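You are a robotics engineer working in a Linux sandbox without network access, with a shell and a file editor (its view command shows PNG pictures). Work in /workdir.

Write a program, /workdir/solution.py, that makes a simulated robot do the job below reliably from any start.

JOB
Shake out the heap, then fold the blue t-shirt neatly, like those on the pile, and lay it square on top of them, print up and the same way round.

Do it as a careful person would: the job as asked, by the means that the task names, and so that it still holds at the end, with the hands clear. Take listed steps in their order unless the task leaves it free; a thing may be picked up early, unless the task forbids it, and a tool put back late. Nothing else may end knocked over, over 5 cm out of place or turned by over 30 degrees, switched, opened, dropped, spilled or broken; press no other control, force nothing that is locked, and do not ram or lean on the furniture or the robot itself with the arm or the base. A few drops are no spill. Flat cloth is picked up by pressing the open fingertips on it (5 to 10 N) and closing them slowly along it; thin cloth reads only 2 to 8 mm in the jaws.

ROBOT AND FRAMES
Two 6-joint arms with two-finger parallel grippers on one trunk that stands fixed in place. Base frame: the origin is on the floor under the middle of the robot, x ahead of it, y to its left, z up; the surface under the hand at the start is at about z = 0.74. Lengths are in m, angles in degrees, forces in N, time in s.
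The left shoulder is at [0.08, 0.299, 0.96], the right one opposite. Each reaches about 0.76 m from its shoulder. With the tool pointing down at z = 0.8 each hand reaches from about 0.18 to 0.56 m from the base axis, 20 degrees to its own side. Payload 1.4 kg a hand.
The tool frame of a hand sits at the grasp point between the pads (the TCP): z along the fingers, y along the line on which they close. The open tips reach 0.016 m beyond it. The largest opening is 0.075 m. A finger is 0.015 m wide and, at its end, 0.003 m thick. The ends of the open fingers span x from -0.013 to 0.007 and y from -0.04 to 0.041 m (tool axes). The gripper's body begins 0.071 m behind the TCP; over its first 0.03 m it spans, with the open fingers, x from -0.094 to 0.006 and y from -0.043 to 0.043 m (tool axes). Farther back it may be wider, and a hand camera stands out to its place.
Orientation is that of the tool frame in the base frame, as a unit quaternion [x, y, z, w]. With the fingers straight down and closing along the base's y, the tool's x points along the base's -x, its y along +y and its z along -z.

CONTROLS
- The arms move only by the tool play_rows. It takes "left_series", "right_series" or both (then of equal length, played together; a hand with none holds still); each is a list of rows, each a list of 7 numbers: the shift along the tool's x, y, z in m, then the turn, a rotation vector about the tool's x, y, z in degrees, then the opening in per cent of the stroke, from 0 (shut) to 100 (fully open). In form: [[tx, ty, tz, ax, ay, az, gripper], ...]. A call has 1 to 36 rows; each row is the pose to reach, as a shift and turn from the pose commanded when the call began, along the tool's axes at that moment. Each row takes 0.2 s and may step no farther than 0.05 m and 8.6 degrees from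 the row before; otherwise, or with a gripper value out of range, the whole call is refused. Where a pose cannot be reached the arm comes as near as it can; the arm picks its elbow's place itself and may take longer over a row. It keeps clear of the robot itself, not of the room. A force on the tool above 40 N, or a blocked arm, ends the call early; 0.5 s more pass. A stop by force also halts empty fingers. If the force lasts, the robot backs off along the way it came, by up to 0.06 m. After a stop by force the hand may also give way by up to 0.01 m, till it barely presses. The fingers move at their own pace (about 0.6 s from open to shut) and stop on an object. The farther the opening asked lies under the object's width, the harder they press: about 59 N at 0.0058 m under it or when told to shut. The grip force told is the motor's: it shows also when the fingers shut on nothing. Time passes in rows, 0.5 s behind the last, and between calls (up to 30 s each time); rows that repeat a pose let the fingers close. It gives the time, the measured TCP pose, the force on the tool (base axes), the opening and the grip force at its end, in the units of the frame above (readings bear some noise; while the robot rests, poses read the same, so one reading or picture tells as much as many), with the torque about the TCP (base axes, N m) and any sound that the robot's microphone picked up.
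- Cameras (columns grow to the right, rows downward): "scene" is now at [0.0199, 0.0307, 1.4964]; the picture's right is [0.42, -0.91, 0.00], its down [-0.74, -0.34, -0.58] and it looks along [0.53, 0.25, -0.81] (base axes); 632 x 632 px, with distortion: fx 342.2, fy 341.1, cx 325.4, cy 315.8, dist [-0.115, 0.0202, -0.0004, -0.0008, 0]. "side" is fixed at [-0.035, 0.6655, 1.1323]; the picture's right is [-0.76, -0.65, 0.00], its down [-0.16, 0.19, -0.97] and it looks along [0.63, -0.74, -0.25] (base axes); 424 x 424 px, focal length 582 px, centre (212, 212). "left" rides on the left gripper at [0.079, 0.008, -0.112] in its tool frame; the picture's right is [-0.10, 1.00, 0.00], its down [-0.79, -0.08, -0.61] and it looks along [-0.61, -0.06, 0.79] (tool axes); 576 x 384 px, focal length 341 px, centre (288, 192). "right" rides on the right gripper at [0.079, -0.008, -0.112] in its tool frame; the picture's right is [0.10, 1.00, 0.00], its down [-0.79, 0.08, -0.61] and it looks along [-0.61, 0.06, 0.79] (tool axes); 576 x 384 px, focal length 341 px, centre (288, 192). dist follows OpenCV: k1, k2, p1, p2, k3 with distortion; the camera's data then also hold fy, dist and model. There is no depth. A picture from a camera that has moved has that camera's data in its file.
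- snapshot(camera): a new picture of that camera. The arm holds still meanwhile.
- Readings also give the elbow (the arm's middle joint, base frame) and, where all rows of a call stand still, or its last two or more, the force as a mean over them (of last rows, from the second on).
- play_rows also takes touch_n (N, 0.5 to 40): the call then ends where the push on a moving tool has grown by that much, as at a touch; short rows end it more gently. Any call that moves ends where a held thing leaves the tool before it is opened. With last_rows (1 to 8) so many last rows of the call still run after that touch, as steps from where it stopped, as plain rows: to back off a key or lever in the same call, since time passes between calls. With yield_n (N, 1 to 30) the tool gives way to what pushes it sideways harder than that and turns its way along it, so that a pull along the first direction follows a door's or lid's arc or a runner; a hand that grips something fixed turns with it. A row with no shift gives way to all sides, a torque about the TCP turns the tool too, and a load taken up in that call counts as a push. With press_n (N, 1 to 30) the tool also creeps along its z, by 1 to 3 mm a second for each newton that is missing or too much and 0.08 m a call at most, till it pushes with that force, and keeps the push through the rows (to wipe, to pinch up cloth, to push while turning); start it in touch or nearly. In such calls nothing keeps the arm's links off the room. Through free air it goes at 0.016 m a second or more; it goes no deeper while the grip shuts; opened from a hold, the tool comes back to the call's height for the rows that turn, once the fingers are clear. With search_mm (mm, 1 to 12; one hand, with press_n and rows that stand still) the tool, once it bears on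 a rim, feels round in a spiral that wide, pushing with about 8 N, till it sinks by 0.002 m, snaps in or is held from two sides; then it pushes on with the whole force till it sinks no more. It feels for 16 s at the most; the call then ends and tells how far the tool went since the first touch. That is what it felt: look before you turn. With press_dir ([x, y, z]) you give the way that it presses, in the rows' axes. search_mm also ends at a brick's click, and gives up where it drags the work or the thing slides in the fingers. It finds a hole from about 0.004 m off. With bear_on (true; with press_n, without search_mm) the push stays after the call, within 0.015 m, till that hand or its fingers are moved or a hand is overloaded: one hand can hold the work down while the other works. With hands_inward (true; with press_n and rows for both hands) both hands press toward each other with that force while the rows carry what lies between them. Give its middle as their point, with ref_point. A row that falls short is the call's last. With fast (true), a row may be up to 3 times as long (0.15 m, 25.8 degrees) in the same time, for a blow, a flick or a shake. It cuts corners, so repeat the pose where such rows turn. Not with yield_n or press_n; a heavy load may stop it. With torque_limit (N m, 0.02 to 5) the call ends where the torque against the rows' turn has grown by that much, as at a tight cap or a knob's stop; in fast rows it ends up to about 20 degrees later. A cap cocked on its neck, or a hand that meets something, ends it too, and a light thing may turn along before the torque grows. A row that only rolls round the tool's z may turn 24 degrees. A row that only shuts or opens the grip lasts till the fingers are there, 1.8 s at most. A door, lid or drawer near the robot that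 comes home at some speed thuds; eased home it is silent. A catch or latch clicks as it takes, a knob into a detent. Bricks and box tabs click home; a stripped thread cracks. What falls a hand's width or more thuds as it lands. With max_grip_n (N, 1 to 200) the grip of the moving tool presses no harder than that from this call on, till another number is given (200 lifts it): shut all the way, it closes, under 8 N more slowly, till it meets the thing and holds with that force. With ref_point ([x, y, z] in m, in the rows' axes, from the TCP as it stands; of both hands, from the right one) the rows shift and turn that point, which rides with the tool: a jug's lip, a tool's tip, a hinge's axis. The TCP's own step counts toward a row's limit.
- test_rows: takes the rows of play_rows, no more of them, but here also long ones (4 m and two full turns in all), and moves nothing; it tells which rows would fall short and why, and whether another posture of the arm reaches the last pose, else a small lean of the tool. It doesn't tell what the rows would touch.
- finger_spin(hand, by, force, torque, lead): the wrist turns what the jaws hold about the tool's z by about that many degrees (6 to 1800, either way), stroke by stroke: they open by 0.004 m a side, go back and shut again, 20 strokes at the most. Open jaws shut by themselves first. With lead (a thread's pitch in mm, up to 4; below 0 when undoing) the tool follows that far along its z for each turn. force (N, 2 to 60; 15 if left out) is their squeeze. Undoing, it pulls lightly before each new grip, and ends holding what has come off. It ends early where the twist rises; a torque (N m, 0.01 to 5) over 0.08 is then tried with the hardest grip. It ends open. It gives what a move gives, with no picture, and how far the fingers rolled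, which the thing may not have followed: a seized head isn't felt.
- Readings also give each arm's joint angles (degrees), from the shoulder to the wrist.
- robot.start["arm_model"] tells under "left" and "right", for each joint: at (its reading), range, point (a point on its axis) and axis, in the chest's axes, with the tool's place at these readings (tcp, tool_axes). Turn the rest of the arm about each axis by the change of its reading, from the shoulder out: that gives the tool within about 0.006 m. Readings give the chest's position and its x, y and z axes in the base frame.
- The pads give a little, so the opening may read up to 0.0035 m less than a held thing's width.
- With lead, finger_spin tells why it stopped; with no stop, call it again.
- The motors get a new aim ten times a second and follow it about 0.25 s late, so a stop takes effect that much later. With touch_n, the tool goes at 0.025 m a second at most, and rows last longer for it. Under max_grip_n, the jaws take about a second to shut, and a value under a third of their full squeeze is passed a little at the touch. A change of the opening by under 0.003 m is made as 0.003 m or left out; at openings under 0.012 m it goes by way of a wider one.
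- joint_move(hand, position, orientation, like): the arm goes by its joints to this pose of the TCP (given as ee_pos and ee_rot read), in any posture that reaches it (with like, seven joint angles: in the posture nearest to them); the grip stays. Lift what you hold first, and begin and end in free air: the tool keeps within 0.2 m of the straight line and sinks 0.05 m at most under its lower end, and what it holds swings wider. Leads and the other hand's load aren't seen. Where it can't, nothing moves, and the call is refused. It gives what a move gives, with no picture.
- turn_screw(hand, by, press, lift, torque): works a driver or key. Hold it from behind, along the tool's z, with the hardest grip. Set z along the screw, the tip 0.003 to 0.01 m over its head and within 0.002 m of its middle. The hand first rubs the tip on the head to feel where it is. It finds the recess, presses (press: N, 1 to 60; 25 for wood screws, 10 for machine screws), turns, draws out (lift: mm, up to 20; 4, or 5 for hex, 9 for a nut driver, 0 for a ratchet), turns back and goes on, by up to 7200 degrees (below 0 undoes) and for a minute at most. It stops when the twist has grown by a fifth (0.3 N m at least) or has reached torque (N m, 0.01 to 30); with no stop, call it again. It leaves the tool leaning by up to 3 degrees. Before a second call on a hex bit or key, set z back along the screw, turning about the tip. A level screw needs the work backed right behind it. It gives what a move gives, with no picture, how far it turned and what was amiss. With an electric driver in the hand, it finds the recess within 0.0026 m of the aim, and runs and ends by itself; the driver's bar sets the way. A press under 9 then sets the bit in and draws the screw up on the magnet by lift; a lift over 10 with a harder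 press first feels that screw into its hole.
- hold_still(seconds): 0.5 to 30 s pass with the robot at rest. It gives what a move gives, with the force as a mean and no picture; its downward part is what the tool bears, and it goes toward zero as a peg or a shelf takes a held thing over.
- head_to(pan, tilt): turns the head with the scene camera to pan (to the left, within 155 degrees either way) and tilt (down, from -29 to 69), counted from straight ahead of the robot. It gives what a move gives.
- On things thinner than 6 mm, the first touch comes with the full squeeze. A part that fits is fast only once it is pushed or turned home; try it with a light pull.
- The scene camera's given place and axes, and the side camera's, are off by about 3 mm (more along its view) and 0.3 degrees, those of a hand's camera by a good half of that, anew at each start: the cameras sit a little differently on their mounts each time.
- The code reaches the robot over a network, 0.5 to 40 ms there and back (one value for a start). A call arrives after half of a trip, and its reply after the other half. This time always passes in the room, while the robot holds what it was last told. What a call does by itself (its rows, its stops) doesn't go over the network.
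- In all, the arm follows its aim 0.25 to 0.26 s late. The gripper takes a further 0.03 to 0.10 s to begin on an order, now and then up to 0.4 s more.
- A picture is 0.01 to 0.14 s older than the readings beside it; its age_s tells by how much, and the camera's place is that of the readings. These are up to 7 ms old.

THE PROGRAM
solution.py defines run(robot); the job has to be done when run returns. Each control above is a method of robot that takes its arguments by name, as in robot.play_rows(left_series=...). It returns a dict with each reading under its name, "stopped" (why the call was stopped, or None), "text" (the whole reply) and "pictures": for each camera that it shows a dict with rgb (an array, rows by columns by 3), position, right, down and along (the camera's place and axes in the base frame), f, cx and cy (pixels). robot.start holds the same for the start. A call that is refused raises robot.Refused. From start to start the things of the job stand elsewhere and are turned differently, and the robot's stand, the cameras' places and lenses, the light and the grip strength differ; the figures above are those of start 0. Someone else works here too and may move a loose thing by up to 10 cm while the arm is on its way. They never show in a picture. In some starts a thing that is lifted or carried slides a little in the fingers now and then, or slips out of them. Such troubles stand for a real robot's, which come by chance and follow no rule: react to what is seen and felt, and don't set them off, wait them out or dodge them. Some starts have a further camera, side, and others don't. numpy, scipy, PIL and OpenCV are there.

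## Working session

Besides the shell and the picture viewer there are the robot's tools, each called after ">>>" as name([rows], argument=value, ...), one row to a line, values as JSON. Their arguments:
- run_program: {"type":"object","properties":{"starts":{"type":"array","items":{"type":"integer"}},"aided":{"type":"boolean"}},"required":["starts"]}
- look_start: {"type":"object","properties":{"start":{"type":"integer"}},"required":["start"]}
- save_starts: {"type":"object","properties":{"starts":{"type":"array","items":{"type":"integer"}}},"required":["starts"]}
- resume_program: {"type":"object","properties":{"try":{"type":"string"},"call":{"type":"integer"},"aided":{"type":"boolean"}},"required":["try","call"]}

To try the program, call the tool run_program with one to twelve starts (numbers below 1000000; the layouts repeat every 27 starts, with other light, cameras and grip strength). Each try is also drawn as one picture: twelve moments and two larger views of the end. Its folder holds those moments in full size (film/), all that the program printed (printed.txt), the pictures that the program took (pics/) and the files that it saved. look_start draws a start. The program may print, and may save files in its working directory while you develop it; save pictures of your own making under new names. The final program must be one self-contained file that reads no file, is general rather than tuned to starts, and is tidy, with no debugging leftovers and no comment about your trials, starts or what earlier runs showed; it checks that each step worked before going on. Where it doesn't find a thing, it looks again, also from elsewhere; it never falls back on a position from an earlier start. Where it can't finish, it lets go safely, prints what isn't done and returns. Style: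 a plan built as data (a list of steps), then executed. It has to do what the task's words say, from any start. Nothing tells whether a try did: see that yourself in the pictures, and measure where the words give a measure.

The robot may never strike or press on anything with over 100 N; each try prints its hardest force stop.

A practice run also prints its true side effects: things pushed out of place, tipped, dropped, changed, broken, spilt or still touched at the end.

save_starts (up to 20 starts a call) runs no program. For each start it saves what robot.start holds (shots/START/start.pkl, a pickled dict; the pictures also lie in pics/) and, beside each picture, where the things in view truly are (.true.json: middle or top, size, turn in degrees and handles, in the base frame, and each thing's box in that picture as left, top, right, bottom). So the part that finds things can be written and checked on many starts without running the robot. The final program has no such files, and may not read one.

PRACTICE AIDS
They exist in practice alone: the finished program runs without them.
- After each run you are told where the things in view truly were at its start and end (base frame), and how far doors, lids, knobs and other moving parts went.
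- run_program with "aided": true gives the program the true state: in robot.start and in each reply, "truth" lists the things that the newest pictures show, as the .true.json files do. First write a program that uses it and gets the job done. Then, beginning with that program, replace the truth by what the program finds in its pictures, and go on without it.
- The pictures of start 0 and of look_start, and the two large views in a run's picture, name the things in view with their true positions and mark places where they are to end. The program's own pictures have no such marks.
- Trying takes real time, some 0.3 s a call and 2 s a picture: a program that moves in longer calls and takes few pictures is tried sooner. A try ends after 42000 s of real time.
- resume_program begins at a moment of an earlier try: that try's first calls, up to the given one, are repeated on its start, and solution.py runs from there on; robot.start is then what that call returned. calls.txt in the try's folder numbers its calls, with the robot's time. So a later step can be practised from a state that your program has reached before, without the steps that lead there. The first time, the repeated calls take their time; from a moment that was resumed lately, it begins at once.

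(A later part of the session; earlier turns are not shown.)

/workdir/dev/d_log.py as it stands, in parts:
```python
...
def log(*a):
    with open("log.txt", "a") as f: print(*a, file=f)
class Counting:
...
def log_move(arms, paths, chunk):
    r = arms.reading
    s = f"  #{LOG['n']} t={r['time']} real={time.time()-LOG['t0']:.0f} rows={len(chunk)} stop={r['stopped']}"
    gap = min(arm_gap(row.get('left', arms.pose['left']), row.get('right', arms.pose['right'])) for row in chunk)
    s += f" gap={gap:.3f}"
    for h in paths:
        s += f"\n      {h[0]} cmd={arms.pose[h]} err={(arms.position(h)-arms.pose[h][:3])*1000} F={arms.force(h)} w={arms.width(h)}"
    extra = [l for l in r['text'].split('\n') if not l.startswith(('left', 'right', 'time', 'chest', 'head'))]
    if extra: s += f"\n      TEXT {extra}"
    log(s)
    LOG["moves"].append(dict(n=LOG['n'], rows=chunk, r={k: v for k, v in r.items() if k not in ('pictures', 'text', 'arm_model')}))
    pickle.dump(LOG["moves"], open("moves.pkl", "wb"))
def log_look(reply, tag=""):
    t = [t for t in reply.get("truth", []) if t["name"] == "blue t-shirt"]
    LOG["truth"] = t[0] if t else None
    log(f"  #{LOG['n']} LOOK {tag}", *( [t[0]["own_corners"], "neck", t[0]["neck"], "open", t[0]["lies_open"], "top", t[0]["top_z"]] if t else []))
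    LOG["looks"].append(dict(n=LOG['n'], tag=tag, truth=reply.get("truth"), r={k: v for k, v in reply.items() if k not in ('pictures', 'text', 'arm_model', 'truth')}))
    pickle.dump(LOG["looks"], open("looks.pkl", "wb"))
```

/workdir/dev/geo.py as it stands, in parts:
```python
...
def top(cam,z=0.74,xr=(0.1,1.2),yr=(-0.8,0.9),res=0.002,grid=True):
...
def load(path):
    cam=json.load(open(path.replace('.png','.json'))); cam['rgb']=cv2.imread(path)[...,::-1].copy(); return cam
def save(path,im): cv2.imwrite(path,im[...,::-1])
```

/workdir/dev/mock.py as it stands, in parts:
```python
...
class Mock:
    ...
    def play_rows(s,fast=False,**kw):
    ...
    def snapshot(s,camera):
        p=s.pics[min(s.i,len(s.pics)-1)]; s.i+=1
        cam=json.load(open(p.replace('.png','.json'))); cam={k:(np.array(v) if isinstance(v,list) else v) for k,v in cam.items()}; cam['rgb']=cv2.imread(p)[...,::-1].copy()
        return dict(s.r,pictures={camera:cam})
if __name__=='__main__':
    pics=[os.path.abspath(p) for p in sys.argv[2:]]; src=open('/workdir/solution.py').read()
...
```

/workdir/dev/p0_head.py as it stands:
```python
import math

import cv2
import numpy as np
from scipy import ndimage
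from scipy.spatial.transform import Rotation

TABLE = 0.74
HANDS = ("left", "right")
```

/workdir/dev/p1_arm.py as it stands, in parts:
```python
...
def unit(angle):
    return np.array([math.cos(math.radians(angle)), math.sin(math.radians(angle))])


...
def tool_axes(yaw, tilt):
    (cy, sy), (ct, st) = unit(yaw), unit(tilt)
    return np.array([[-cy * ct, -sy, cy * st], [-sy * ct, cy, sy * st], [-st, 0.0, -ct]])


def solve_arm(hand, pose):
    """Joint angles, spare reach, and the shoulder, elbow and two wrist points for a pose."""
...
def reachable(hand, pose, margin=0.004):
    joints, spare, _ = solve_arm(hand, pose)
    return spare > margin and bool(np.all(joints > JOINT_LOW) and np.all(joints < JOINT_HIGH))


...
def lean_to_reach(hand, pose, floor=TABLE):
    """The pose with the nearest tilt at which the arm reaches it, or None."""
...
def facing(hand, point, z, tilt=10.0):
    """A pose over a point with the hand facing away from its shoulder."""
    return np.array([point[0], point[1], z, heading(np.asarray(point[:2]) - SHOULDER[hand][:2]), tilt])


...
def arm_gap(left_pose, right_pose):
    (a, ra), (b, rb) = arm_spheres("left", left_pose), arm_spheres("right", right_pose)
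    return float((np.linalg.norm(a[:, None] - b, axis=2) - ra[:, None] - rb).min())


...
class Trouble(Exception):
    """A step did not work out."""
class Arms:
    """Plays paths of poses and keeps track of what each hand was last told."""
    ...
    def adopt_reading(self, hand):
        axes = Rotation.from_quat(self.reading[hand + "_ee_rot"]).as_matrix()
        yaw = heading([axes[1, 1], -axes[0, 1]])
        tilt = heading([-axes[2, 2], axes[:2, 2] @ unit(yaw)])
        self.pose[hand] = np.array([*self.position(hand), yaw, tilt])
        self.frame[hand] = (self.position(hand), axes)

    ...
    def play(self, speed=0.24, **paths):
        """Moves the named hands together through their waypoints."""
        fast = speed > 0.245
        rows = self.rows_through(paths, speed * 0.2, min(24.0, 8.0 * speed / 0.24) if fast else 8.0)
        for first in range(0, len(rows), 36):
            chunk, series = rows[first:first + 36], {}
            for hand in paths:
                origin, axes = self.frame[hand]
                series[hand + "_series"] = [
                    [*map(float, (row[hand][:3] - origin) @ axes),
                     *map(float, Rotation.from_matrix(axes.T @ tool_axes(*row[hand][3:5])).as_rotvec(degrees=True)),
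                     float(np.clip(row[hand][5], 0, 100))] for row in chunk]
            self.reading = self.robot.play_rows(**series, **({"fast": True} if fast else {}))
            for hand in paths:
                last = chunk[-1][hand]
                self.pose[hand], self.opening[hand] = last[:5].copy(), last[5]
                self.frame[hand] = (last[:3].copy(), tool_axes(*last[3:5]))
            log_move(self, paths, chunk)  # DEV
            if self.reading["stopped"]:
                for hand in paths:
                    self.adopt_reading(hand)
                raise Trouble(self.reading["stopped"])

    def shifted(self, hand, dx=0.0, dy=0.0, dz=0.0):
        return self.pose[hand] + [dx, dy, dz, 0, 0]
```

```bash
cd /workdir; cat > dev/tops.py <<'EOF'
import sys,glob,pickle,os,re
sys.path.insert(0,'/workdir/dev')
from geo import *
def looks(d):
    L=pickle.load(open(d+'/looks.pkl','rb')); P=sorted(p for p in glob.glob(d+'/pics/*.png') if not os.path.basename(p).startswith('000_'))
    return [(l,p) for l,p in zip(L,P)]
def tile(d,l,p,res=0.0024,xr=(0.14,0.86),yr=(-0.22,0.62),marks=True):
    im=top(load(p),xr=xr,yr=yr,res=res,grid=False,z=0.745)
    px=lambda q:(int((yr[1]-q[1])/res),int((xr[1]-q[0])/res))
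    t=[t for t in (l['truth'] or []) if t['name']=='blue t-shirt']
    if t and marks and 'own_corners' in t[0]:
        for q,c in zip(t[0]['own_corners']+[t[0]['neck']],[(255,0,0),(255,128,0),(0,255,255),(255,255,255),(255,0,255)]): cv2.circle(im,px(q),3,c,-1)
    cv2.putText(im,f"{d.split('start')[-1]} #{l['n']} {l['tag']}",(3,14),0,0.5,(255,255,0),1,cv2.LINE_AA)
    return im
def sheet(ims,cols,out='/workdir/tmp/a.jpg'):
    h,w=max(i.shape[0] for i in ims),max(i.shape[1] for i in ims); W=np.zeros((h*((len(ims)+cols-1)//cols),w*cols,3),np.uint8)
    for j,i in enumerate(ims): W[h*(j//cols):h*(j//cols)+i.shape[0],w*(j%cols):w*(j%cols)+i.shape[1]]=i
    save(out,W)
def rundirs(pat): return sorted(glob.glob('/workdir/runs/'+pat+'*'),key=lambda d:[int(x) for x in re.findall(r'\d+',d)])
if __name__=='__main__':
    res=float(sys.argv[4]) if len(sys.argv)>4 else 0.0028
    ims=[tile(d,l,p,res) for d in rundirs(sys.argv[1]) for l,p in looks(d) if re.fullmatch(sys.argv[2],l['tag']) and 'scene' in p]
    sheet(ims,int(sys.argv[3]))
EOF
python3 dev/tops.py 005 laid 6; cp tmp/a.jpg tmp/b.jpg;  python3 dev/tops.py 005 'line.' 8 0.004; tail -4 runs/005_start19/log.txt; grep -A2 "#2[01] " runs/005_start10/log.txt; cat runs/005_start0/log.txt | cut -c1-150 | sed -n 4,62p
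```

```text
  File "solution.py", line 204, in checked
    raise Trouble(f"the {hand} hand cannot reach its place")
<run_path>.Trouble: the right hand cannot reach its place

  #20 t=37.0 real=625 rows=11 stop=None gap=0.164
      r cmd=[ 0.455  0.251  0.877 54.389 52.   ] err=[13.549 -7.925 11.6  ] F=[-2.5 -5.2 -0.6] w=0.0374
  #21 t=38.7 real=657 rows=6 stop=stopped in row 6 (right hand): the force on the tool passed its limit at 40 N (the readings are from after the stop); the commanded pose is now the measured one gap=0.163
      r cmd=[ 0.448  0.241  0.745 54.389 44.29 ] err=[ 9.436  2.031 21.8  ] F=[1.3 0.1 0.6] w=0.0374
      TEXT ['stops so far: 1, the hardest at 40 N', 'stopped in row 6 (right hand): the force on the tool passed its limit at 40 N (the readings are from after the stop); the commanded pose is now the measured one']
  #3 LOOK heap [[0.525, 0.341, 0.742], [0.543, 0.266, 0.741], [0.422, 0.244, 0.741], [0.593, 0.322, 0.743]] neck [0.467, 0.17, 0.741] open 0.17 top 0.
  #4 t=5.3 real=6 rows=6 stop=None gap=0.528
      l cmd=[ 0.432  0.236  0.877 -9.752 10.   ] err=[-6.318  3.206  0.5  ] F=[-4.8 -0.8 -1.2] w=0.0376
  #5 t=7.1 real=37 rows=6 stop=None gap=0.529
      l cmd=[ 0.432  0.236  0.745 -9.752 10.   ] err=[ 1.882 -0.494 13.2  ] F=[-0.2  0.3  5.2] w=0.0376
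  #6 t=12.6 real=236 rows=1 stop=None gap=0.532
      l cmd=[ 0.432  0.236  0.745 -9.752 10.   ] err=[ 5.382  0.606 13.   ] F=[-0.9  0.4  5.4] w=0.0046
  #7 t=15.0 real=304 rows=8 stop=None gap=0.472
      l cmd=[  0.42    0.1     1.36  -29.055  80.   ] err=[ 1.5  5.2 -1.2] F=[-3.3  3.8 -9.7] w=0.0044
  #8 t=17.4 real=360 rows=5 stop=None gap=0.449
      l cmd=[  0.42    0.1     1.36  -29.055  80.   ] err=[-0.7  2.8  7.3] F=[-2.7  2.1 -8.7] w=0.0044
  #9 t=21.7 real=470 rows=19 stop=None gap=0.372
      l cmd=[ 0.42   0.46   0.79  23.962 20.   ] err=[-6.8 -4.8  2.8] F=[-4.1 -2.4  1.2] w=0.0044
  #10 t=23.3 real=509 rows=5 stop=None gap=0.546
      l cmd=[ 0.42   0.46   0.89  23.962 20.   ] err=[12.3  4.4 -3.6] F=[ 0.6 -1.5 -0.7] w=0.0453
  #11 t=24.4 real=521 rows=3 stop=None gap=0.550
      l cmd=[ 0.17  0.55  0.98 60.    5.  ] err=[  5.7  12.5 -10.3] F=[-1.6  0.1 -3. ] w=0.0453
  #12 LOOK line1 [[0.45, 0.029, 0.742], [0.475, 0.172, 0.753], [0.404, 0.486, 0.756], [0.396, 0.084, 0.745]] neck [0.484, 0.251, 0.742] open 0.33 top 
  #13 t=26.8 real=524 rows=8 stop=None gap=0.436
      l cmd=[  0.457   0.039   0.877 -33.318  10.   ] err=[ 2.44  -2.167  2.2  ] F=[-9.4  6.5 -1.4] w=0.0363
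  #14 t=28.6 real=537 rows=6 stop=None gap=0.436
      l cmd=[  0.457   0.039   0.745 -33.318  10.   ] err=[ 3.64  -2.567 14.   ] F=[ 0.5 -0.7  3. ] w=0.0363
  #15 t=29.5 real=558 rows=1 stop=None gap=0.436
      l cmd=[  0.457   0.039   0.745 -33.318  10.   ] err=[ 4.64  -3.067 14.1  ] F=[0.  0.7 2.9] w=0.0033
  #16 t=31.7 real=601 rows=8 stop=None gap=0.431
      l cmd=[  0.42    0.1     1.36  -29.055  80.   ] err=[-9.5 -0.1 23.7] F=[-4.1  0.7 -5. ] w=0.0033
  #17 t=34.4 real=645 rows=5 stop=None gap=0.449
      l cmd=[  0.42    0.1     1.36  -29.055  80.   ] err=[-1.9 -3.3  7. ] F=[-3.2  0.8 -7.3] w=0.0033
  #18 t=38.7 real=726 rows=19 stop=None gap=0.372
      l cmd=[ 0.42   0.5    0.79  29.055 20.   ] err=[-5.6 -5.7 -1.1] F=[-5.2 -2.5 -0.7] w=0.0033
  #19 LOOK line2 [[0.413, 0.491, 0.769], [0.402, 0.255, 0.778], [0.426, 0.003, 0.761], [0.45, 0.136, 0.762]] neck [0.353, 0.036, 0.747] open 0.37 top 
  #20 t=40.9 real=775 rows=8 stop=None gap=0.339
      r cmd=[ 0.436  0.011  0.877 39.6   10.   ] err=[16.988  9.031  6.   ] F=[-3.3 -0.7 -0.9] w=0.0374
  #21 t=42.7 real=810 rows=6 stop=None gap=0.344
      r cmd=[ 0.436  0.011  0.745 39.6   10.   ] err=[ 2.088  1.831 17.4  ] F=[2.2 1.8 7.1] w=0.0374
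  #22 t=43.6 real=834 rows=1 stop=None gap=0.354
      r cmd=[ 0.436  0.011  0.745 39.6   10.   ] err=[ 2.788  5.931 17.7  ] F=[3.8 3.6 6.2] w=0.0022
  #23 t=45.9 real=883 rows=8 stop=None gap=0.353
      l cmd=[ 0.5    0.335  1.22   0.    70.   ] err=[  0.8     5.616 -20.7  ] F=[-0.9  0.3 -4. ] w=0.0031
      r cmd=[ 0.5   -0.135  1.22  15.    70.   ] err=[ -1.     10.784 -20.1  ] F=[-0.5  0.8 -2.1] w=0.0022
  #24 LOOK held [[0.512, 0.34, 1.188], [0.479, 0.128, 1.116], [0.505, -0.124, 1.173], [0.454, 0.196, 0.848]] neck [0.518, -0.051, 0.96] open 0.2 top 1
   d 0.465 sag 0.04
  #25 t=46.6 real=898 rows=1 stop=None gap=0.379
      l cmd=[ 0.5    0.341  1.22   0.    70.   ] err=[  0.8    -0.084 -19.7  ] F=[-2.1 -1.8 -6. ] w=0.0031
      r cmd=[ 0.5   -0.141  1.22  15.    70.   ] err=[  1.7     9.884 -19.4  ] F=[ 2.1  1.6 -0.7] w=0.0022
  #26 LOOK held [[0.512, 0.337, 1.189], [0.479, 0.124, 1.118], [0.507, -0.131, 1.173], [0.472, 0.198, 0.847]] neck [0.526, -0.055, 0.961] open 0.19 to
   d 0.472 sag 0.037
  #27 t=47.4 real=913 rows=1 stop=None gap=0.391
      l cmd=[ 0.5    0.347  1.22   0.    70.   ] err=[  0.3    -0.284 -18.6  ] F=[-2.2 -2.2 -4.6] w=0.0031
      r cmd=[ 0.5   -0.147  1.22  15.    70.   ] err=[  2.6     7.784 -15.7  ] F=[2.8 2.8 2. ] w=0.0022
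  #28 LOOK held [[0.512, 0.343, 1.19], [0.475, 0.122, 1.134], [0.508, -0.139, 1.177], [0.481, 0.197, 0.852]] neck [0.524, -0.057, 0.967] open 0.18 top
   d 0.486 sag 0.025
  #29 t=48.2 real=927 rows=1 stop=None gap=0.403
      l cmd=[ 0.5    0.353  1.22   0.    70.   ] err=[ -0.3    -1.184 -16.3  ] F=[-2.6 -2.  -6.4] w=0.0031
      r cmd=[ 0.5   -0.153  1.22  15.    70.   ] err=[  1.6     8.484 -10.9  ] F=[5.3 4.1 5.6] w=0.0022
  #30 LOOK held [[0.511, 0.348, 1.192], [0.472, 0.122, 1.144], [0.507, -0.144, 1.182], [0.485, 0.197, 0.859]] neck [0.521, -0.058, 0.974] open 0.17 to
   d 0.496 sag 0.016
  #31 t=49.8 real=958 rows=5 stop=None gap=0.403
      l cmd=[ 0.5    0.353  1.22   0.    70.   ] err=[-1.5   -0.584  6.   ] F=[-4.1 -1.2 -5. ] w=0.0031
```

View /workdir/tmp/b.jpg

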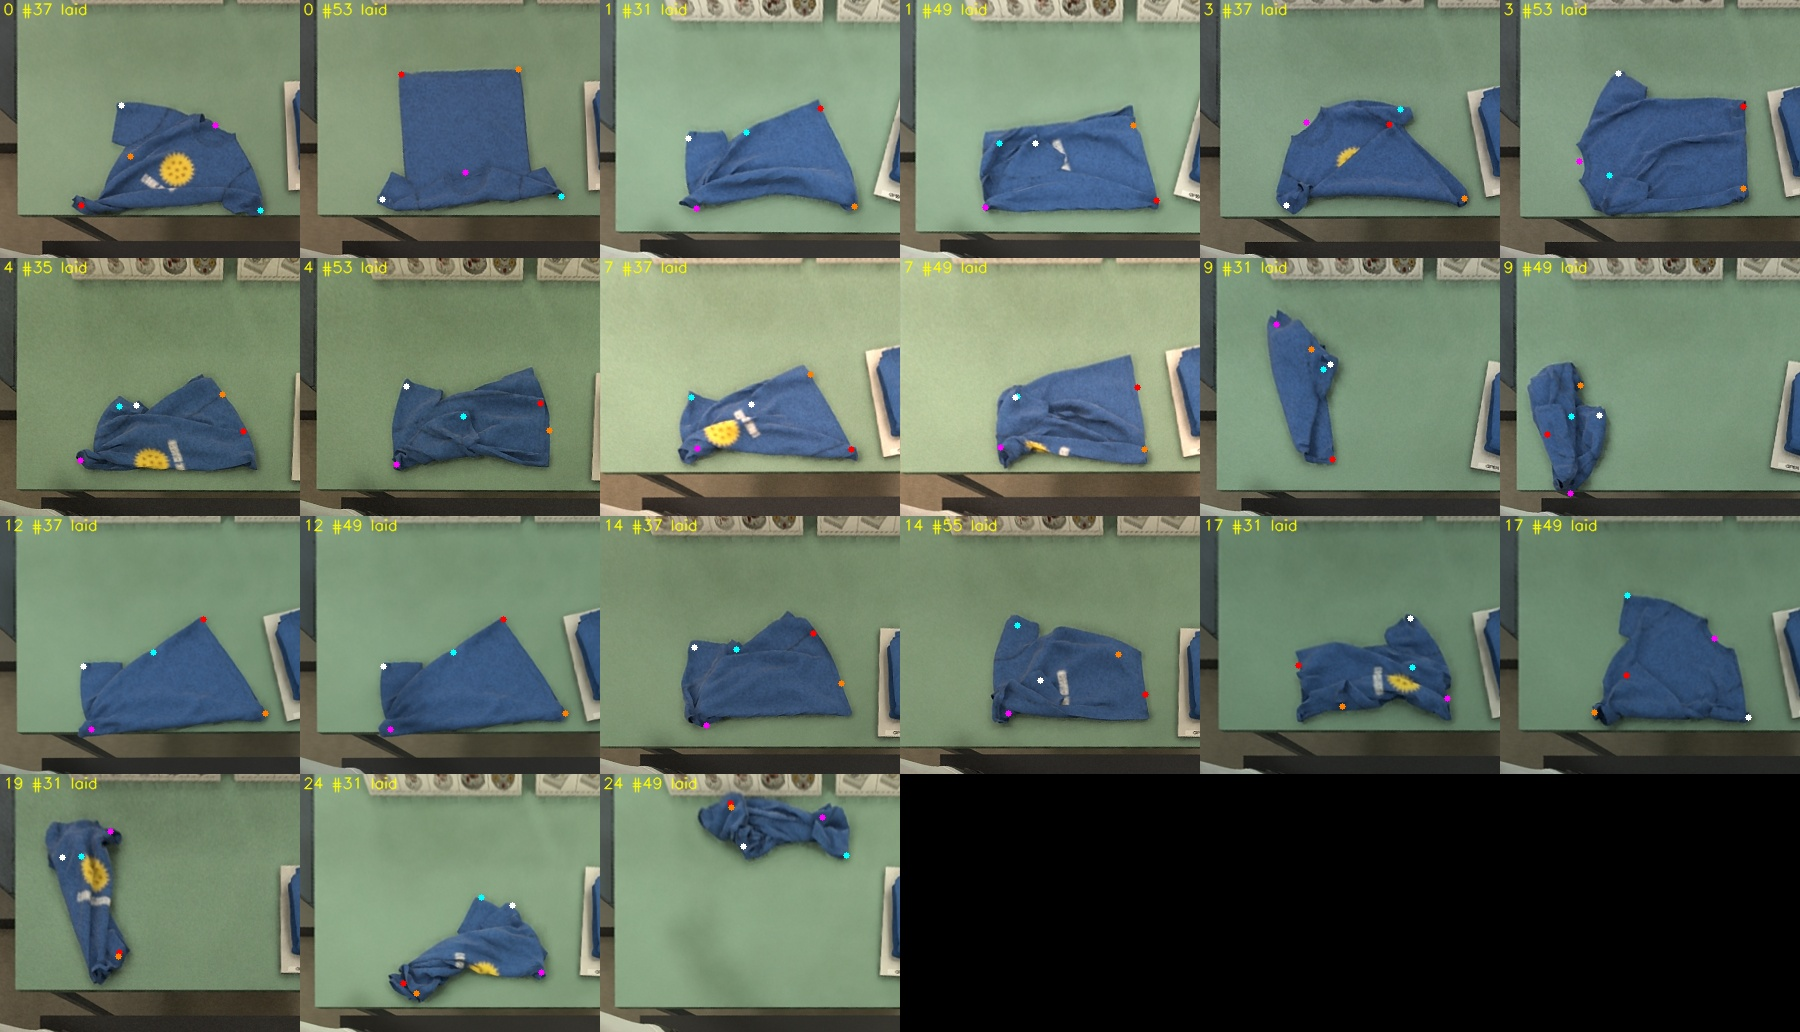

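View /workdir/tmp/a.jpg

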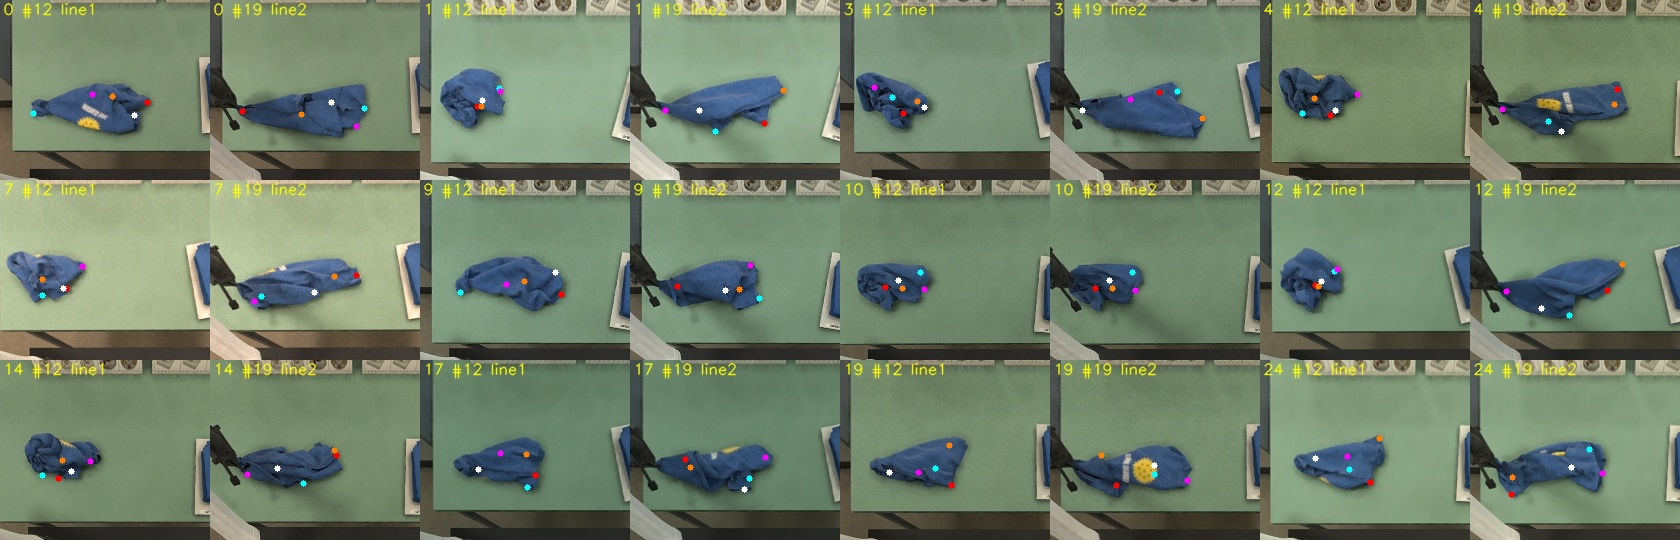

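```bash
cd /workdir; python3 -c "
import sys; sys.path.insert(0,'dev')
from tops import *
ims=[]
for s,k in (('0',-1),('3',-1),('0',[i for i,(l,p) in enumerate(looks('runs/005_start0')) if l['n']==37][0]),('17',-1)):
    l,p=looks('runs/005_start'+s)[k]
    im=top(load(p),z=0.745,xr=(0.2,0.72),yr=(-0.18,0.5),res=0.0009); ims.append(np.clip(im*1.5,0,255).astype(np.uint8))
sheet(ims,2)
import pickle
for d in rundirs('005'):
    M=pickle.load(open(d+'/moves.pkl','rb')); s=''
    for a,m,nx in zip(M,M[1:],M[2:]):
        if len(m['rows'])==1:
            for h in m['rows'][0]:
                if m['rows'][0][h][5]==0 and a['rows'][-1][h][5]>0:
                    r=m['r']; s+=f\" [{h[0]} tilt{m['rows'][0][h][4]:.0f} z{a['r'][h+'_ee_pos'][2]*1000:.0f} F{a['r'][h+'_wrist_force'][2]:.0f} dt{r['time']-a['r']['time']:.1f} w{r[h+'_gripper_width']*1000:.1f}>{nx['r'][h+'_gripper_width']*1000:.1f}]\"
    print(d.split('_')[-1],s)
"
```

```text
start0  [l tilt10 z758 F5 dt5.5 w4.6>4.4] [l tilt10 z759 F3 dt0.9 w3.3>3.3] [r tilt10 z762 F7 dt0.9 w2.2>2.2] [l tilt10 z759 F4 dt1.5 w2.4>2.2] [r tilt10 z758 F12 dt1.5 w2.2>2.2]
start1  [l tilt10 z764 F14 dt1.9 w4.8>4.5] [l tilt10 z759 F7 dt1.1 w2.6>2.6] [r tilt14 z763 F2 dt0.9 w3.2>2.9] [l tilt10 z760 F21 dt1.1 w3.5>3.2] [r tilt26 z760 F3 dt1.1 w2.2>2.2]
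start3  [l tilt10 z761 F10 dt1.7 w2.1>1.9] [l tilt10 z761 F9 dt1.0 w2.7>2.5] [r tilt10 z761 F6 dt0.9 w3.2>3.2] [l tilt10 z760 F4 dt1.7 w3.2>3.2] [r tilt10 z758 F10 dt1.7 w2.7>2.5]
start4  [l tilt10 z760 F12 dt1.5 w6.0>5.7] [l tilt10 z761 F6 dt1.5 w3.0>3.0] [r tilt10 z759 F4 dt5.5 w2.7>2.7] [l tilt10 z762 F21 dt0.9 w3.0>3.0] [r tilt22 z764 F2 dt0.9 w1.8>1.8]
start7  [l tilt10 z758 F7 dt1.9 w4.1>3.9] [l tilt10 z760 F5 dt1.5 w1.9>1.8] [r tilt10 z760 F3 dt0.9 w1.8>1.7] [l tilt10 z758 F14 dt1.1 w2.2>2.1] [r tilt28 z763 F4 dt1.1 w1.9>1.8]
start9  [l tilt10 z758 F9 dt1.6 w3.9>3.9] [l tilt10 z760 F7 dt1.6 w2.7>2.7] [r tilt12 z766 F7 dt0.9 w0.0>0.0] [l tilt38 z766 F2 dt0.9 w2.7>2.7] [r tilt30 z774 F9 dt0.9 w0.0>0.0]
start10  [l tilt10 z755 F7 dt1.4 w5.9>4.9] [l tilt10 z760 F7 dt1.7 w0.0>0.0]
start12  [l tilt10 z761 F10 dt1.5 w4.8>4.5] [l tilt10 z759 F6 dt0.9 w2.1>2.1] [r tilt16 z767 F3 dt1.5 w3.5>3.4] [l tilt10 z776 F3 dt0.9 w0.0>0.0] [r tilt32 z781 F3 dt0.9 w0.0>0.0]
start14  [l tilt10 z759 F12 dt1.5 w5.6>5.0] [l tilt10 z759 F7 dt1.4 w4.3>4.0] [r tilt16 z766 F4 dt0.9 w1.3>1.3] [l tilt10 z759 F17 dt1.0 w3.0>3.0] [r tilt40 z770 F5 dt1.0 w1.7>1.7]
start17  [l tilt10 z760 F8 dt5.5 w3.8>3.8] [l tilt10 z761 F6 dt1.1 w2.2>2.2] [r tilt16 z763 F4 dt1.0 w2.6>2.2] [l tilt10 z756 F14 dt0.9 w3.5>3.5] [r tilt30 z765 F3 dt0.9 w2.2>2.2]
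start19  [l tilt10 z757 F8 dt1.9 w4.3>4.1] [l tilt10 z759 F4 dt0.9 w2.4>2.4] [r tilt10 z767 F7 dt5.5 w0.0>0.0]
start24  [l tilt10 z760 F12 dt1.5 w3.5>3.4] [l tilt10 z763 F7 dt2.0 w4.2>4.2] [r tilt18 z761 F5 dt1.6 w2.6>2.6] [l tilt10 z764 F5 dt0.9 w2.1>2.1] [r tilt28 z762 F4 dt0.9 w2.9>2.9]
```

View /workdir/tmp/a.jpg

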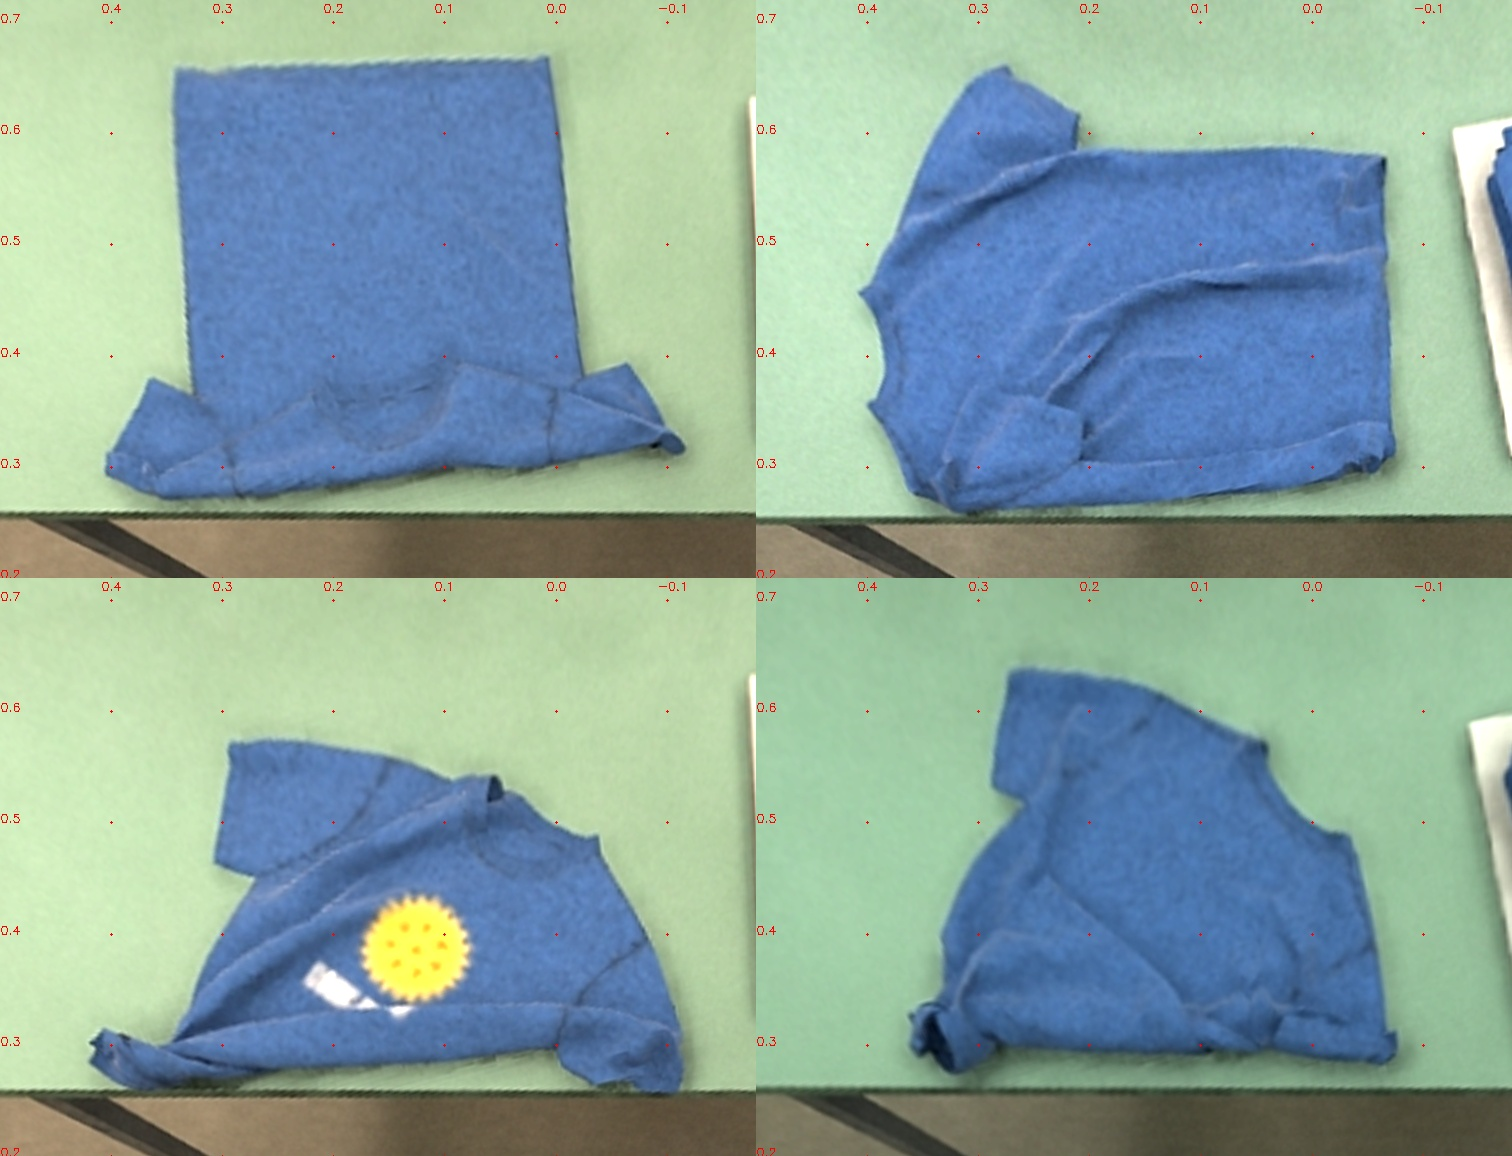

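```bash
cd /workdir; python3 -c "
import sys,pickle; sys.path.insert(0,'dev')
import numpy as np
np.set_printoptions(precision=0,suppress=True,linewidth=200)
exec(open('dev/p0_head.py').read()+open('dev/p1_arm.py').read())
for s in ('12',):
    M=pickle.load(open(f'runs/005_start{s}/moves.pkl','rb'))
    for m in M:
        o=''
        for h,row in m['rows'][-1].items():
            r=m['r']; e=(np.array(r[h+'_ee_pos'])-row[:3])*1000
            q,sp,_=solve_arm(h,row[:5]); qm=np.array(r[h+'_joint angles'])[[0,1,3,4,5,6]]
            if h=='left': qm[[0,5]]*=-1
            else: qm[4]=180-qm[4]
            minsp=min(solve_arm(h,x[h][:5])[1] for x in m['rows'])
            o+=f' {h[0]} z{row[2]:.2f} e{e} dq{np.round(qm-q,1).tolist()} sp{minsp*1000:.0f}'
        print(m['n'],o)
"; grep -h TEXT runs/005*/log.txt | sort | uniq -c | cut -c1-400
```

```text
1  l z0.98 e[-3. -8.  1.] dq[-0.4, -1.1, 1.1, 0.9, 0.4, 1.3] sp135 r z0.98 e[-0.  7.  2.] dq[0.8, -1.1, 0.8, 0.5, -1.1, 2.0] sp54
4  l z0.88 e[-8. -0. -1.] dq[0.1, -1.0, 1.6, -0.1, -0.2, -1.2] sp135
5  l z0.74 e[ 0. -0. 16.] dq[-0.0, -2.3, -0.7, 3.2, 0.2, -0.6] sp147
6  l z0.74 e[ 6.  0. 16.] dq[-0.0, -2.3, -0.6, 1.7, 0.6, -0.5] sp170
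7  l z1.36 e[-5.  3. 11.] dq[-0.0, -2.4, 3.0, -3.0, 0.2, -0.8] sp5
8  l z1.36 e[-1.  1.  9.] dq[-0.0, 4.0, -8.9, 4.0, 0.4, -0.6] sp5
9  l z0.79 e[-7. -6.  0.] dq[-0.5, -1.0, 1.7, 0.2, 0.3, -0.4] sp7
10  l z0.89 e[ 9.  1. -6.] dq[-0.4, -0.1, 2.0, -4.7, 0.1, -0.6] sp142
11  l z0.98 e[  1.  12. -17.] dq[0.5, 1.0, 2.8, -5.6, 0.8, -1.2] sp135
13  l z0.88 e[-4. -6. -2.] dq[-0.6, -0.3, 1.0, -0.2, -0.3, -1.8] sp107
14  l z0.74 e[-1. -4. 14.] dq[-0.5, -1.8, -0.5, 2.8, -0.2, -0.7] sp118
15  l z0.74 e[ 3.  2. 14.] dq[-0.1, -1.8, -0.5, 1.9, 0.7, -0.4] sp139
16  l z1.36 e[-1.  7. 14.] dq[0.9, -2.1, 2.4, -3.5, -0.1, -0.6] sp5
17  l z1.36 e[ 4.  2. -5.] dq[0.6, -2.6, 6.2, -3.9, -0.2, -0.4] sp5
18  l z0.79 e[ -9. -10.  -4.] dq[-0.7, -1.1, 2.9, -0.8, 0.2, -0.3] sp7
20  r z0.88 e[ 8. 15.  7.] dq[0.9, -1.1, 1.5, -4.6, -1.4, 3.2] sp7
21  r z0.74 e[ 7.  6. 22.] dq[0.2, -2.5, 0.3, -0.5, -0.4, 0.6] sp5
22  r z0.74 e[ 6.  7. 22.] dq[0.2, -2.4, 0.2, -0.4, -0.1, 0.6] sp5
23  l z1.22 e[ -2.  -2. -14.] dq[-0.7, 0.4, 0.6, 1.8, 1.7, -1.2] sp79 r z1.22 e[ -7.   7. -15.] dq[0.7, -0.4, 2.0, 0.9, 1.4, -0.3] sp7
25  l z1.22 e[ -2.  -5. -13.] dq[-1.1, 0.4, 0.5, 1.5, 1.5, -1.2] sp78 r z1.22 e[ -5.   6. -14.] dq[0.9, 0.0, 1.4, 0.9, 0.3, 0.0] sp64
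27  l z1.22 e[ -2.  -5. -12.] dq[-0.9, 0.2, 0.7, 1.6, 1.2, -1.2] sp78 r z1.22 e[ -2.   5. -14.] dq[0.8, 0.5, 0.8, 1.0, -0.4, 0.2] sp65
29  l z1.22 e[ -3.  -5. -12.] dq[-0.8, 0.0, 0.9, 1.5, 0.9, -1.2] sp77 r z1.22 e[  0.   6. -14.] dq[0.7, 1.0, 0.3, 1.1, -0.2, 0.5] sp66
31  l z1.22 e[ 2. -5.  4.] dq[-0.8, -1.1, 1.8, -2.9, 0.6, -1.1] sp77 r z1.22 e[-6.  5.  9.] dq[0.8, -1.9, 1.9, -2.4, 0.0, 0.5] sp66
34  l z0.78 e[ 4. -8.  3.] dq[-0.7, -0.4, -0.6, 1.0, -1.6, -1.6] sp8 r z0.78 e[6. 4. 4.] dq[-0.1, -0.6, -0.5, -0.3, 0.1, -0.7] sp5
35  l z0.88 e[14.  0. -5.] dq[-0.8, 0.5, 0.7, -4.4, -0.3, -0.8] sp236 r z0.88 e[10.  7. -4.] dq[-0.2, 0.6, 0.3, -3.5, 0.1, -0.3] sp189
36  l z0.98 e[ 6.  2. -1.] dq[-0.9, -1.5, 1.7, -2.9, -0.3, 1.3] sp135 r z0.98 e[ 5.  1. -5.] dq[1.4, -2.3, 3.6, -4.2, -1.2, 2.1] sp135
38  l z0.88 e[-1. -2.  3.] dq[0.0, -0.5, -0.2, 0.8, -0.4, 0.1] sp151 r z0.88 e[ 6. -0.  8.] dq[-0.3, 1.9, -5.1, 2.3, -0.3, 0.4] sp8
39  l z0.74 e[-3. -1. 31.] dq[0.2, -7.4, -2.2, 10.8, -0.5, 0.4] sp280 r z0.74 e[ 2. -2. 36.] dq[-0.2, -3.0, -2.2, 5.1, -0.3, 0.2] sp4
40  l z0.74 e[ 3.  2. 30.] dq[0.2, -7.4, -2.1, 9.0, -0.5, 0.4] sp318 r z0.74 e[ 3. -1. 29.] dq[-0.2, -2.2, -2.2, 4.0, -0.3, 0.2] sp11
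41  l z1.22 e[-7.  8. 20.] dq[0.9, 2.5, -9.1, 8.1, 0.6, -0.8] sp79 r z1.22 e[ 9. 10. 12.] dq[0.4, 4.0, -7.2, 2.7, 1.0, -0.3] sp7
43  l z1.22 e[-0.  5. 40.] dq[0.6, 2.6, -10.4, 4.8, -0.1, -0.5] sp79 r z1.22 e[-1.  3. 32.] dq[0.4, 1.6, -7.1, 2.4, 0.3, -0.3] sp60
46  l z0.78 e[379.  -9. 467.] dq[-7.4, 28.4, -122.3, 23.5, -3.5, -12.5] sp5 r z0.78 e[401.   2. 438.] dq[-21.7, 23.3, -101.3, -0.1, -1.9, -26.2] sp5
47  l z0.88 e[284. -10. 400.] dq[-6.0, 16.4, -76.6, -9.2, -4.7, -12.4] sp245 r z0.88 e[301. -31. 376.] dq[-21.1, 0.8, -44.3, -35.2, -1.8, -26.5] sp176
48  l z0.98 e[262.  -6. 226.] dq[-15.4, -1.4, -18.6, -41.3, -40.6, -44.5] sp135 r z0.98 e[379. -11.  49.] dq[21.7, 26.7, -7.4, -85.1, 49.5, 63.1] sp135
      1       TEXT ['stops so far: 1, the hardest at 40 N', 'stopped in row 6 (right hand): the force on the tool passed its limit at 40 N (the readings are from after the stop); the commanded pose is now the measured one']
```

```bash
cd /workdir; python3 -c "
import sys,pickle,glob,collections
M=pickle.load(open(f'runs/005_start12/moves.pkl','rb'))
base=set(M[0]['r'])
for m in M:
    if m['n'] in (38,39,46): print(m['n'],m['r']['time'],len(m['rows']),{k:v for k,v in m['r'].items() if k not in base})
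for d in glob.glob('runs/005*'):
  for m in pickle.load(open(d+'/moves.pkl','rb')):
    x={k:v for k,v in m['r'].items() if k not in base and 'mean' not in k and 'joints allow' not in k}
    if x: print(d[-7:],m['n'],str(x)[:300])
"; sed -n 36,49p runs/005_start12/calls.txt
```

```text
38 55.8 10 {}
39 57.1 6 {'left hand out of reach, approached as far as the arm can': "row 4 (row 4: the arm would meet the robot's body; short by 0.009 m and 0.0 degrees)"}
46 63.5 18 {'left hand out of reach, approached as far as the arm can': 'row 5 (row 5: the arm is stretched; short by 0.031 m and 1.0 degrees)', 'right hand out of reach, approached as far as the arm can': 'row 5 (row 5: the arm is stretched; short by 0.01 m and 1.0 degrees)'}
_start9 32 {'left hand out of reach, approached as far as the arm can': 'row 11 (row 11: the arm would meet the other arm; short by 0.018 m and 2.0 degrees)', 'right hand out of reach, approached as far as the arm can': 'row 11 (row 11: the arm would meet the other arm; short by 0.011 m and 2.0 degrees)'}
start24 33 {'left hand out of reach, approached as far as the arm can': "row 5 (row 5: the arm would meet the robot's body; short by 0.015 m and 0.0 degrees)"}
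start24 46 {'left hand out of reach, approached as far as the arm can': 'row 5 (row 5: the arm is stretched; short by 0.009 m and 0.0 degrees)'}
start12 39 {'left hand out of reach, approached as far as the arm can': "row 4 (row 4: the arm would meet the robot's body; short by 0.009 m and 0.0 degrees)"}
start12 46 {'left hand out of reach, approached as far as the arm can': 'row 5 (row 5: the arm is stretched; short by 0.031 m and 1.0 degrees)', 'right hand out of reach, approached as far as the arm can': 'row 5 (row 5: the arm is stretched; short by 0.01 m and 1.0 degrees)'}
start10 21 {'stops so far': '1, the hardest at 40 N', 'stopped in row 6 (right hand)': 'the force on the tool passed its limit at 40 N (the readings are from after the stop); the commanded pose is now the measured one'}
36 52.5 s play_rows
37 52.5 s snapshot
38 55.8 s play_rows
39 57.1 s play_rows
40 58.0 s play_rows
41 60.4 s play_rows
42 60.4 s snapshot
43 61.9 s play_rows
44 61.9 s snapshot
45 62.0 s snapshot
46 63.5 s play_rows
47 65.0 s play_rows
48 66.8 s play_rows
49 66.8 s snapshot
```

```bash
cd /workdir; python3 - <<'EOF'
import re
s=open('dev/p1_arm.py').read()
s=s.replace('''            if self.reading["stopped"]:
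                for hand in paths:
                    self.adopt_reading(hand)
                raise Trouble(self.reading["stopped"])''','''            if self.reading["stopped"] or "out of reach" in self.reading["text"]:
                for hand in paths:
                    self.adopt_reading(hand)
                raise Trouble(self.reading["stopped"] or "an arm fell short of its path")''')
open('dev/p1_arm.py','w').write(s)
s=open('dev/d_log.py').read()
s=s.replace("if not l.startswith(('left', 'right', 'time', 'chest', 'head'))","if not l.startswith(('left_', 'right_', 'left joints', 'right joints', 'time', 'chest', 'head'))")
open('dev/d_log.py','w').write(s)
EOF
cat > dev/e4.py <<'EOF'

def rel(A,h,pose):
    o,ax=A.frame[h]
    return [*map(float,(pose[:3]-o)@ax),*map(float,Rotation.from_matrix(ax.T@tool_axes(*pose[3:5])).as_rotvec(degrees=True)),50.0]
def main(robot):
    A=Arms(robot); rng=np.random.default_rng(int(robot.start['pictures']['scene']['f']*10))
    f=robot.start['pictures']['scene']['f']
    A.play(**{h:[(A.shifted(h,dz=max(0,0.98-A.pose[h][2])),None),(np.array([0.36,0.33*s,1.0,0,10]),50)] for h,s in zip(HANDS,(1,-1))})
    out=[]
    if f<350:
        while len(out)<700:
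            p=np.array([rng.uniform(0.16,0.36),rng.uniform(-0.15,0.55),rng.choice([0.745,0.76,0.8,0.86,0.92,0.98]),rng.uniform(-110,110),rng.uniform(-20,40)])
            if not reachable('left',p): continue
            m=p.copy(); m[0]=0.4; m[2]=0.9
            o=robot.test_rows(left_series=[rel(A,'left',m),rel(A,'left',p)]); out.append((p,o['text']))
        pickle.dump(out,open('plate.pkl','wb'))
    elif f<372:
        while len(out)<700:
            c=np.array([rng.uniform(0.3,0.6),rng.uniform(-0.25,0.3)]); d=unit(rng.uniform(-30,210))*rng.uniform(0.05,0.2); z=rng.choice([0.755,0.755,0.85,1.0])
            P={}
            for h,s in zip(HANDS,(1,-1)):
                p=facing(h,c+s*d,z,rng.uniform(0,20)); p[3]+=rng.uniform(-70,70); P[h]=lean_to_reach(h,p)
            if any(v is None or v[0]<0.29 for v in P.values()): continue
            g=arm_gap(P['left'],P['right'])
            if not -0.07<g<0.05: continue
            o=robot.test_rows(**{h+'_series':[rel(A,h,P[h])] for h in HANDS}); out.append((P,g,o['text']))
        pickle.dump(out,open('pair.pkl','wb'))
    else:
        for h,xy,tilts in (('right',(0.42,0.0),(0,20)),('right',(0.56,0.0),(30,36,40,44,48)),('left',(0.56,0.0),(30,36,40,44,48)),('left',(0.35,0.0),(-15,0,20))):
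            for t in tilts:
                p=facing(h,xy,0.80,t); A.play(**{h:[(p+[0,0,0.08,0,0],50),(p,None)]})
                z=(tool_axes(*p[3:]).T@[0,0,-1.0])
                o=robot.play_rows(**{h+'_series':[[*map(float,z*0.005*k),0,0,0,50] for k in range(1,14)]},touch_n=5)
                log(h,t,o[h+'_ee_pos'],o[h+'_wrist_force'],o['stopped'],Rotation.from_quat(o[h+'_ee_rot']).apply([0,0,1])[2])
                A.reading=o; A.adopt_reading(h)
            A.play(**{h:[(A.shifted(h,dz=0.15),None),(np.array([0.3,0.45*(1 if h=='left' else -1),1.0,0,10]),50)]})
        robot.snapshot(camera='side')
def run(robot):
    try: main(Counting(robot))
    except Exception: log(traceback.format_exc())
EOF
cat dev/p0_head.py dev/d_log.py dev/p1_arm.py dev/e4.py > solution.py
```

```text
(no output)
```

>>> run_program(starts=[0,10,14,3])

```text
start 0: the program ran to its end; ended at 22 s after 701 calls; force stops 0; side effects: none; picture: runs/006_start0/film.png
truly, at the start (base frame, m): blue t-shirt middle [0.52, 0.261, 0.775], its own corners (two of the hem, then the upper outer ends) [[0.525, 0.341, 0.742], [0.543, 0.266, 0.741], [0.422, 0.244, 0.741], [0.593, 0.322, 0.743]], the middle of its top edge [0.467, 0.17, 0.741], 17% lying open; folded blue t-shirt middle [0.491, -0.302, 0.783], turned -86.0 degrees; folded blue t-shirt middle [0.485, -0.297, 0.762], turned -89.0 degrees
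truly, at the end (base frame, m): blue t-shirt middle [0.52, 0.261, 0.775], its own corners (two of the hem, then the upper outer ends) [[0.525, 0.341, 0.742], [0.543, 0.266, 0.741], [0.422, 0.244, 0.741], [0.593, 0.322, 0.743]], the middle of its top edge [0.467, 0.17, 0.741], 17% lying open; folded blue t-shirt middle [0.491, -0.302, 0.783], turned -86.0 degrees; folded blue t-shirt middle [0.485, -0.297, 0.762], turned -89.0 degrees; shirt board middle [0.481, -0.301, 0.746], turned -87.0 degrees

start 10: the program ran to its end; ended at 21 s after 701 calls; force stops 0; side effects: none; picture: runs/006_start10/film.png
truly, at the start (base frame, m): blue t-shirt middle [0.448, 0.31, 0.777], its own corners (two of the hem, then the upper outer ends) [[0.38, 0.298, 0.742], [0.425, 0.328, 0.742], [0.559, 0.32, 0.741], [0.434, 0.247, 0.745]], the middle of its top edge [0.482, 0.303, 0.797], 16% lying open; folded blue t-shirt middle [0.401, -0.295, 0.783], turned -94.0 degrees; folded blue t-shirt middle [0.395, -0.288, 0.762], turned -97.0 degrees; shirt board middle [0.39, -0.292, 0.746], turned -95.0 degrees
truly, at the end (base frame, m): blue t-shirt middle [0.448, 0.31, 0.777], its own corners (two of the hem, then the upper outer ends) [[0.38, 0.298, 0.742], [0.425, 0.328, 0.742], [0.559, 0.32, 0.741], [0.434, 0.247, 0.745]], the middle of its top edge [0.482, 0.303, 0.797], 16% lying open; folded blue t-shirt middle [0.401, -0.295, 0.783], turned -94.0 degrees; folded blue t-shirt middle [0.395, -0.288, 0.762], turned -97.0 degrees; shirt board middle [0.39, -0.292, 0.746], turned -95.0 degrees

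start 14: the program ran to its end; ended at 93 s after 36 calls; force stops 0; side effects: none; picture: runs/006_start14/film.png
truly, at the start (base frame, m): blue t-shirt middle [0.47, 0.311, 0.775], its own corners (two of the hem, then the upper outer ends) [[0.475, 0.392, 0.742], [0.493, 0.316, 0.741], [0.372, 0.294, 0.741], [0.543, 0.372, 0.743]], the middle of its top edge [0.417, 0.22, 0.741], 17% lying open; folded blue t-shirt middle [0.394, -0.287, 0.783], turned -90.0 degrees; folded blue t-shirt middle [0.388, -0.282, 0.762], turned -92.0 degrees; shirt board middle [0.383, -0.286, 0.746], turned -91.0 degrees
truly, at the end (base frame, m): blue t-shirt middle [0.47, 0.311, 0.775], its own corners (two of the hem, then the upper outer ends) [[0.475, 0.392, 0.742], [0.493, 0.316, 0.741], [0.372, 0.294, 0.741], [0.543, 0.372, 0.743]], the middle of its top edge [0.417, 0.22, 0.741], 17% lying open; folded blue t-shirt middle [0.394, -0.287, 0.783], turned -90.0 degrees; folded blue t-shirt middle [0.388, -0.282, 0.762], turned -92.0 degrees; shirt board middle [0.383, -0.286, 0.746], turned -91.0 degrees

start 3: the program ran to its end; ended at 92 s after 36 calls; force stops 0; side effects: none; picture: runs/006_start3/film.png
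truly, at the start (base frame, m): blue t-shirt middle [0.498, 0.26, 0.777], its own corners (two of the hem, then the upper outer ends) [[0.43, 0.248, 0.742], [0.475, 0.278, 0.742], [0.609, 0.27, 0.741], [0.484, 0.197, 0.745]], the middle of its top edge [0.532, 0.253, 0.797], 16% lying open; folded blue t-shirt middle [0.489, -0.269, 0.783], turned -79.0 degrees; folded blue t-shirt middle [0.482, -0.264, 0.762], turned -81.0 degrees; shirt board middle [0.478, -0.269, 0.746], turned -80.0 degrees
truly, at the end (base frame, m): blue t-shirt middle [0.498, 0.26, 0.777], its own corners (two of the hem, then the upper outer ends) [[0.43, 0.248, 0.742], [0.475, 0.278, 0.742], [0.609, 0.27, 0.741], [0.484, 0.197, 0.745]], the middle of its top edge [0.532, 0.253, 0.797], 16% lying open; folded blue t-shirt middle [0.489, -0.269, 0.783], turned -79.0 degrees; folded blue t-shirt middle [0.482, -0.264, 0.762], turned -81.0 degrees; shirt board middle [0.478, -0.269, 0.746], turned -80.0 degrees
```

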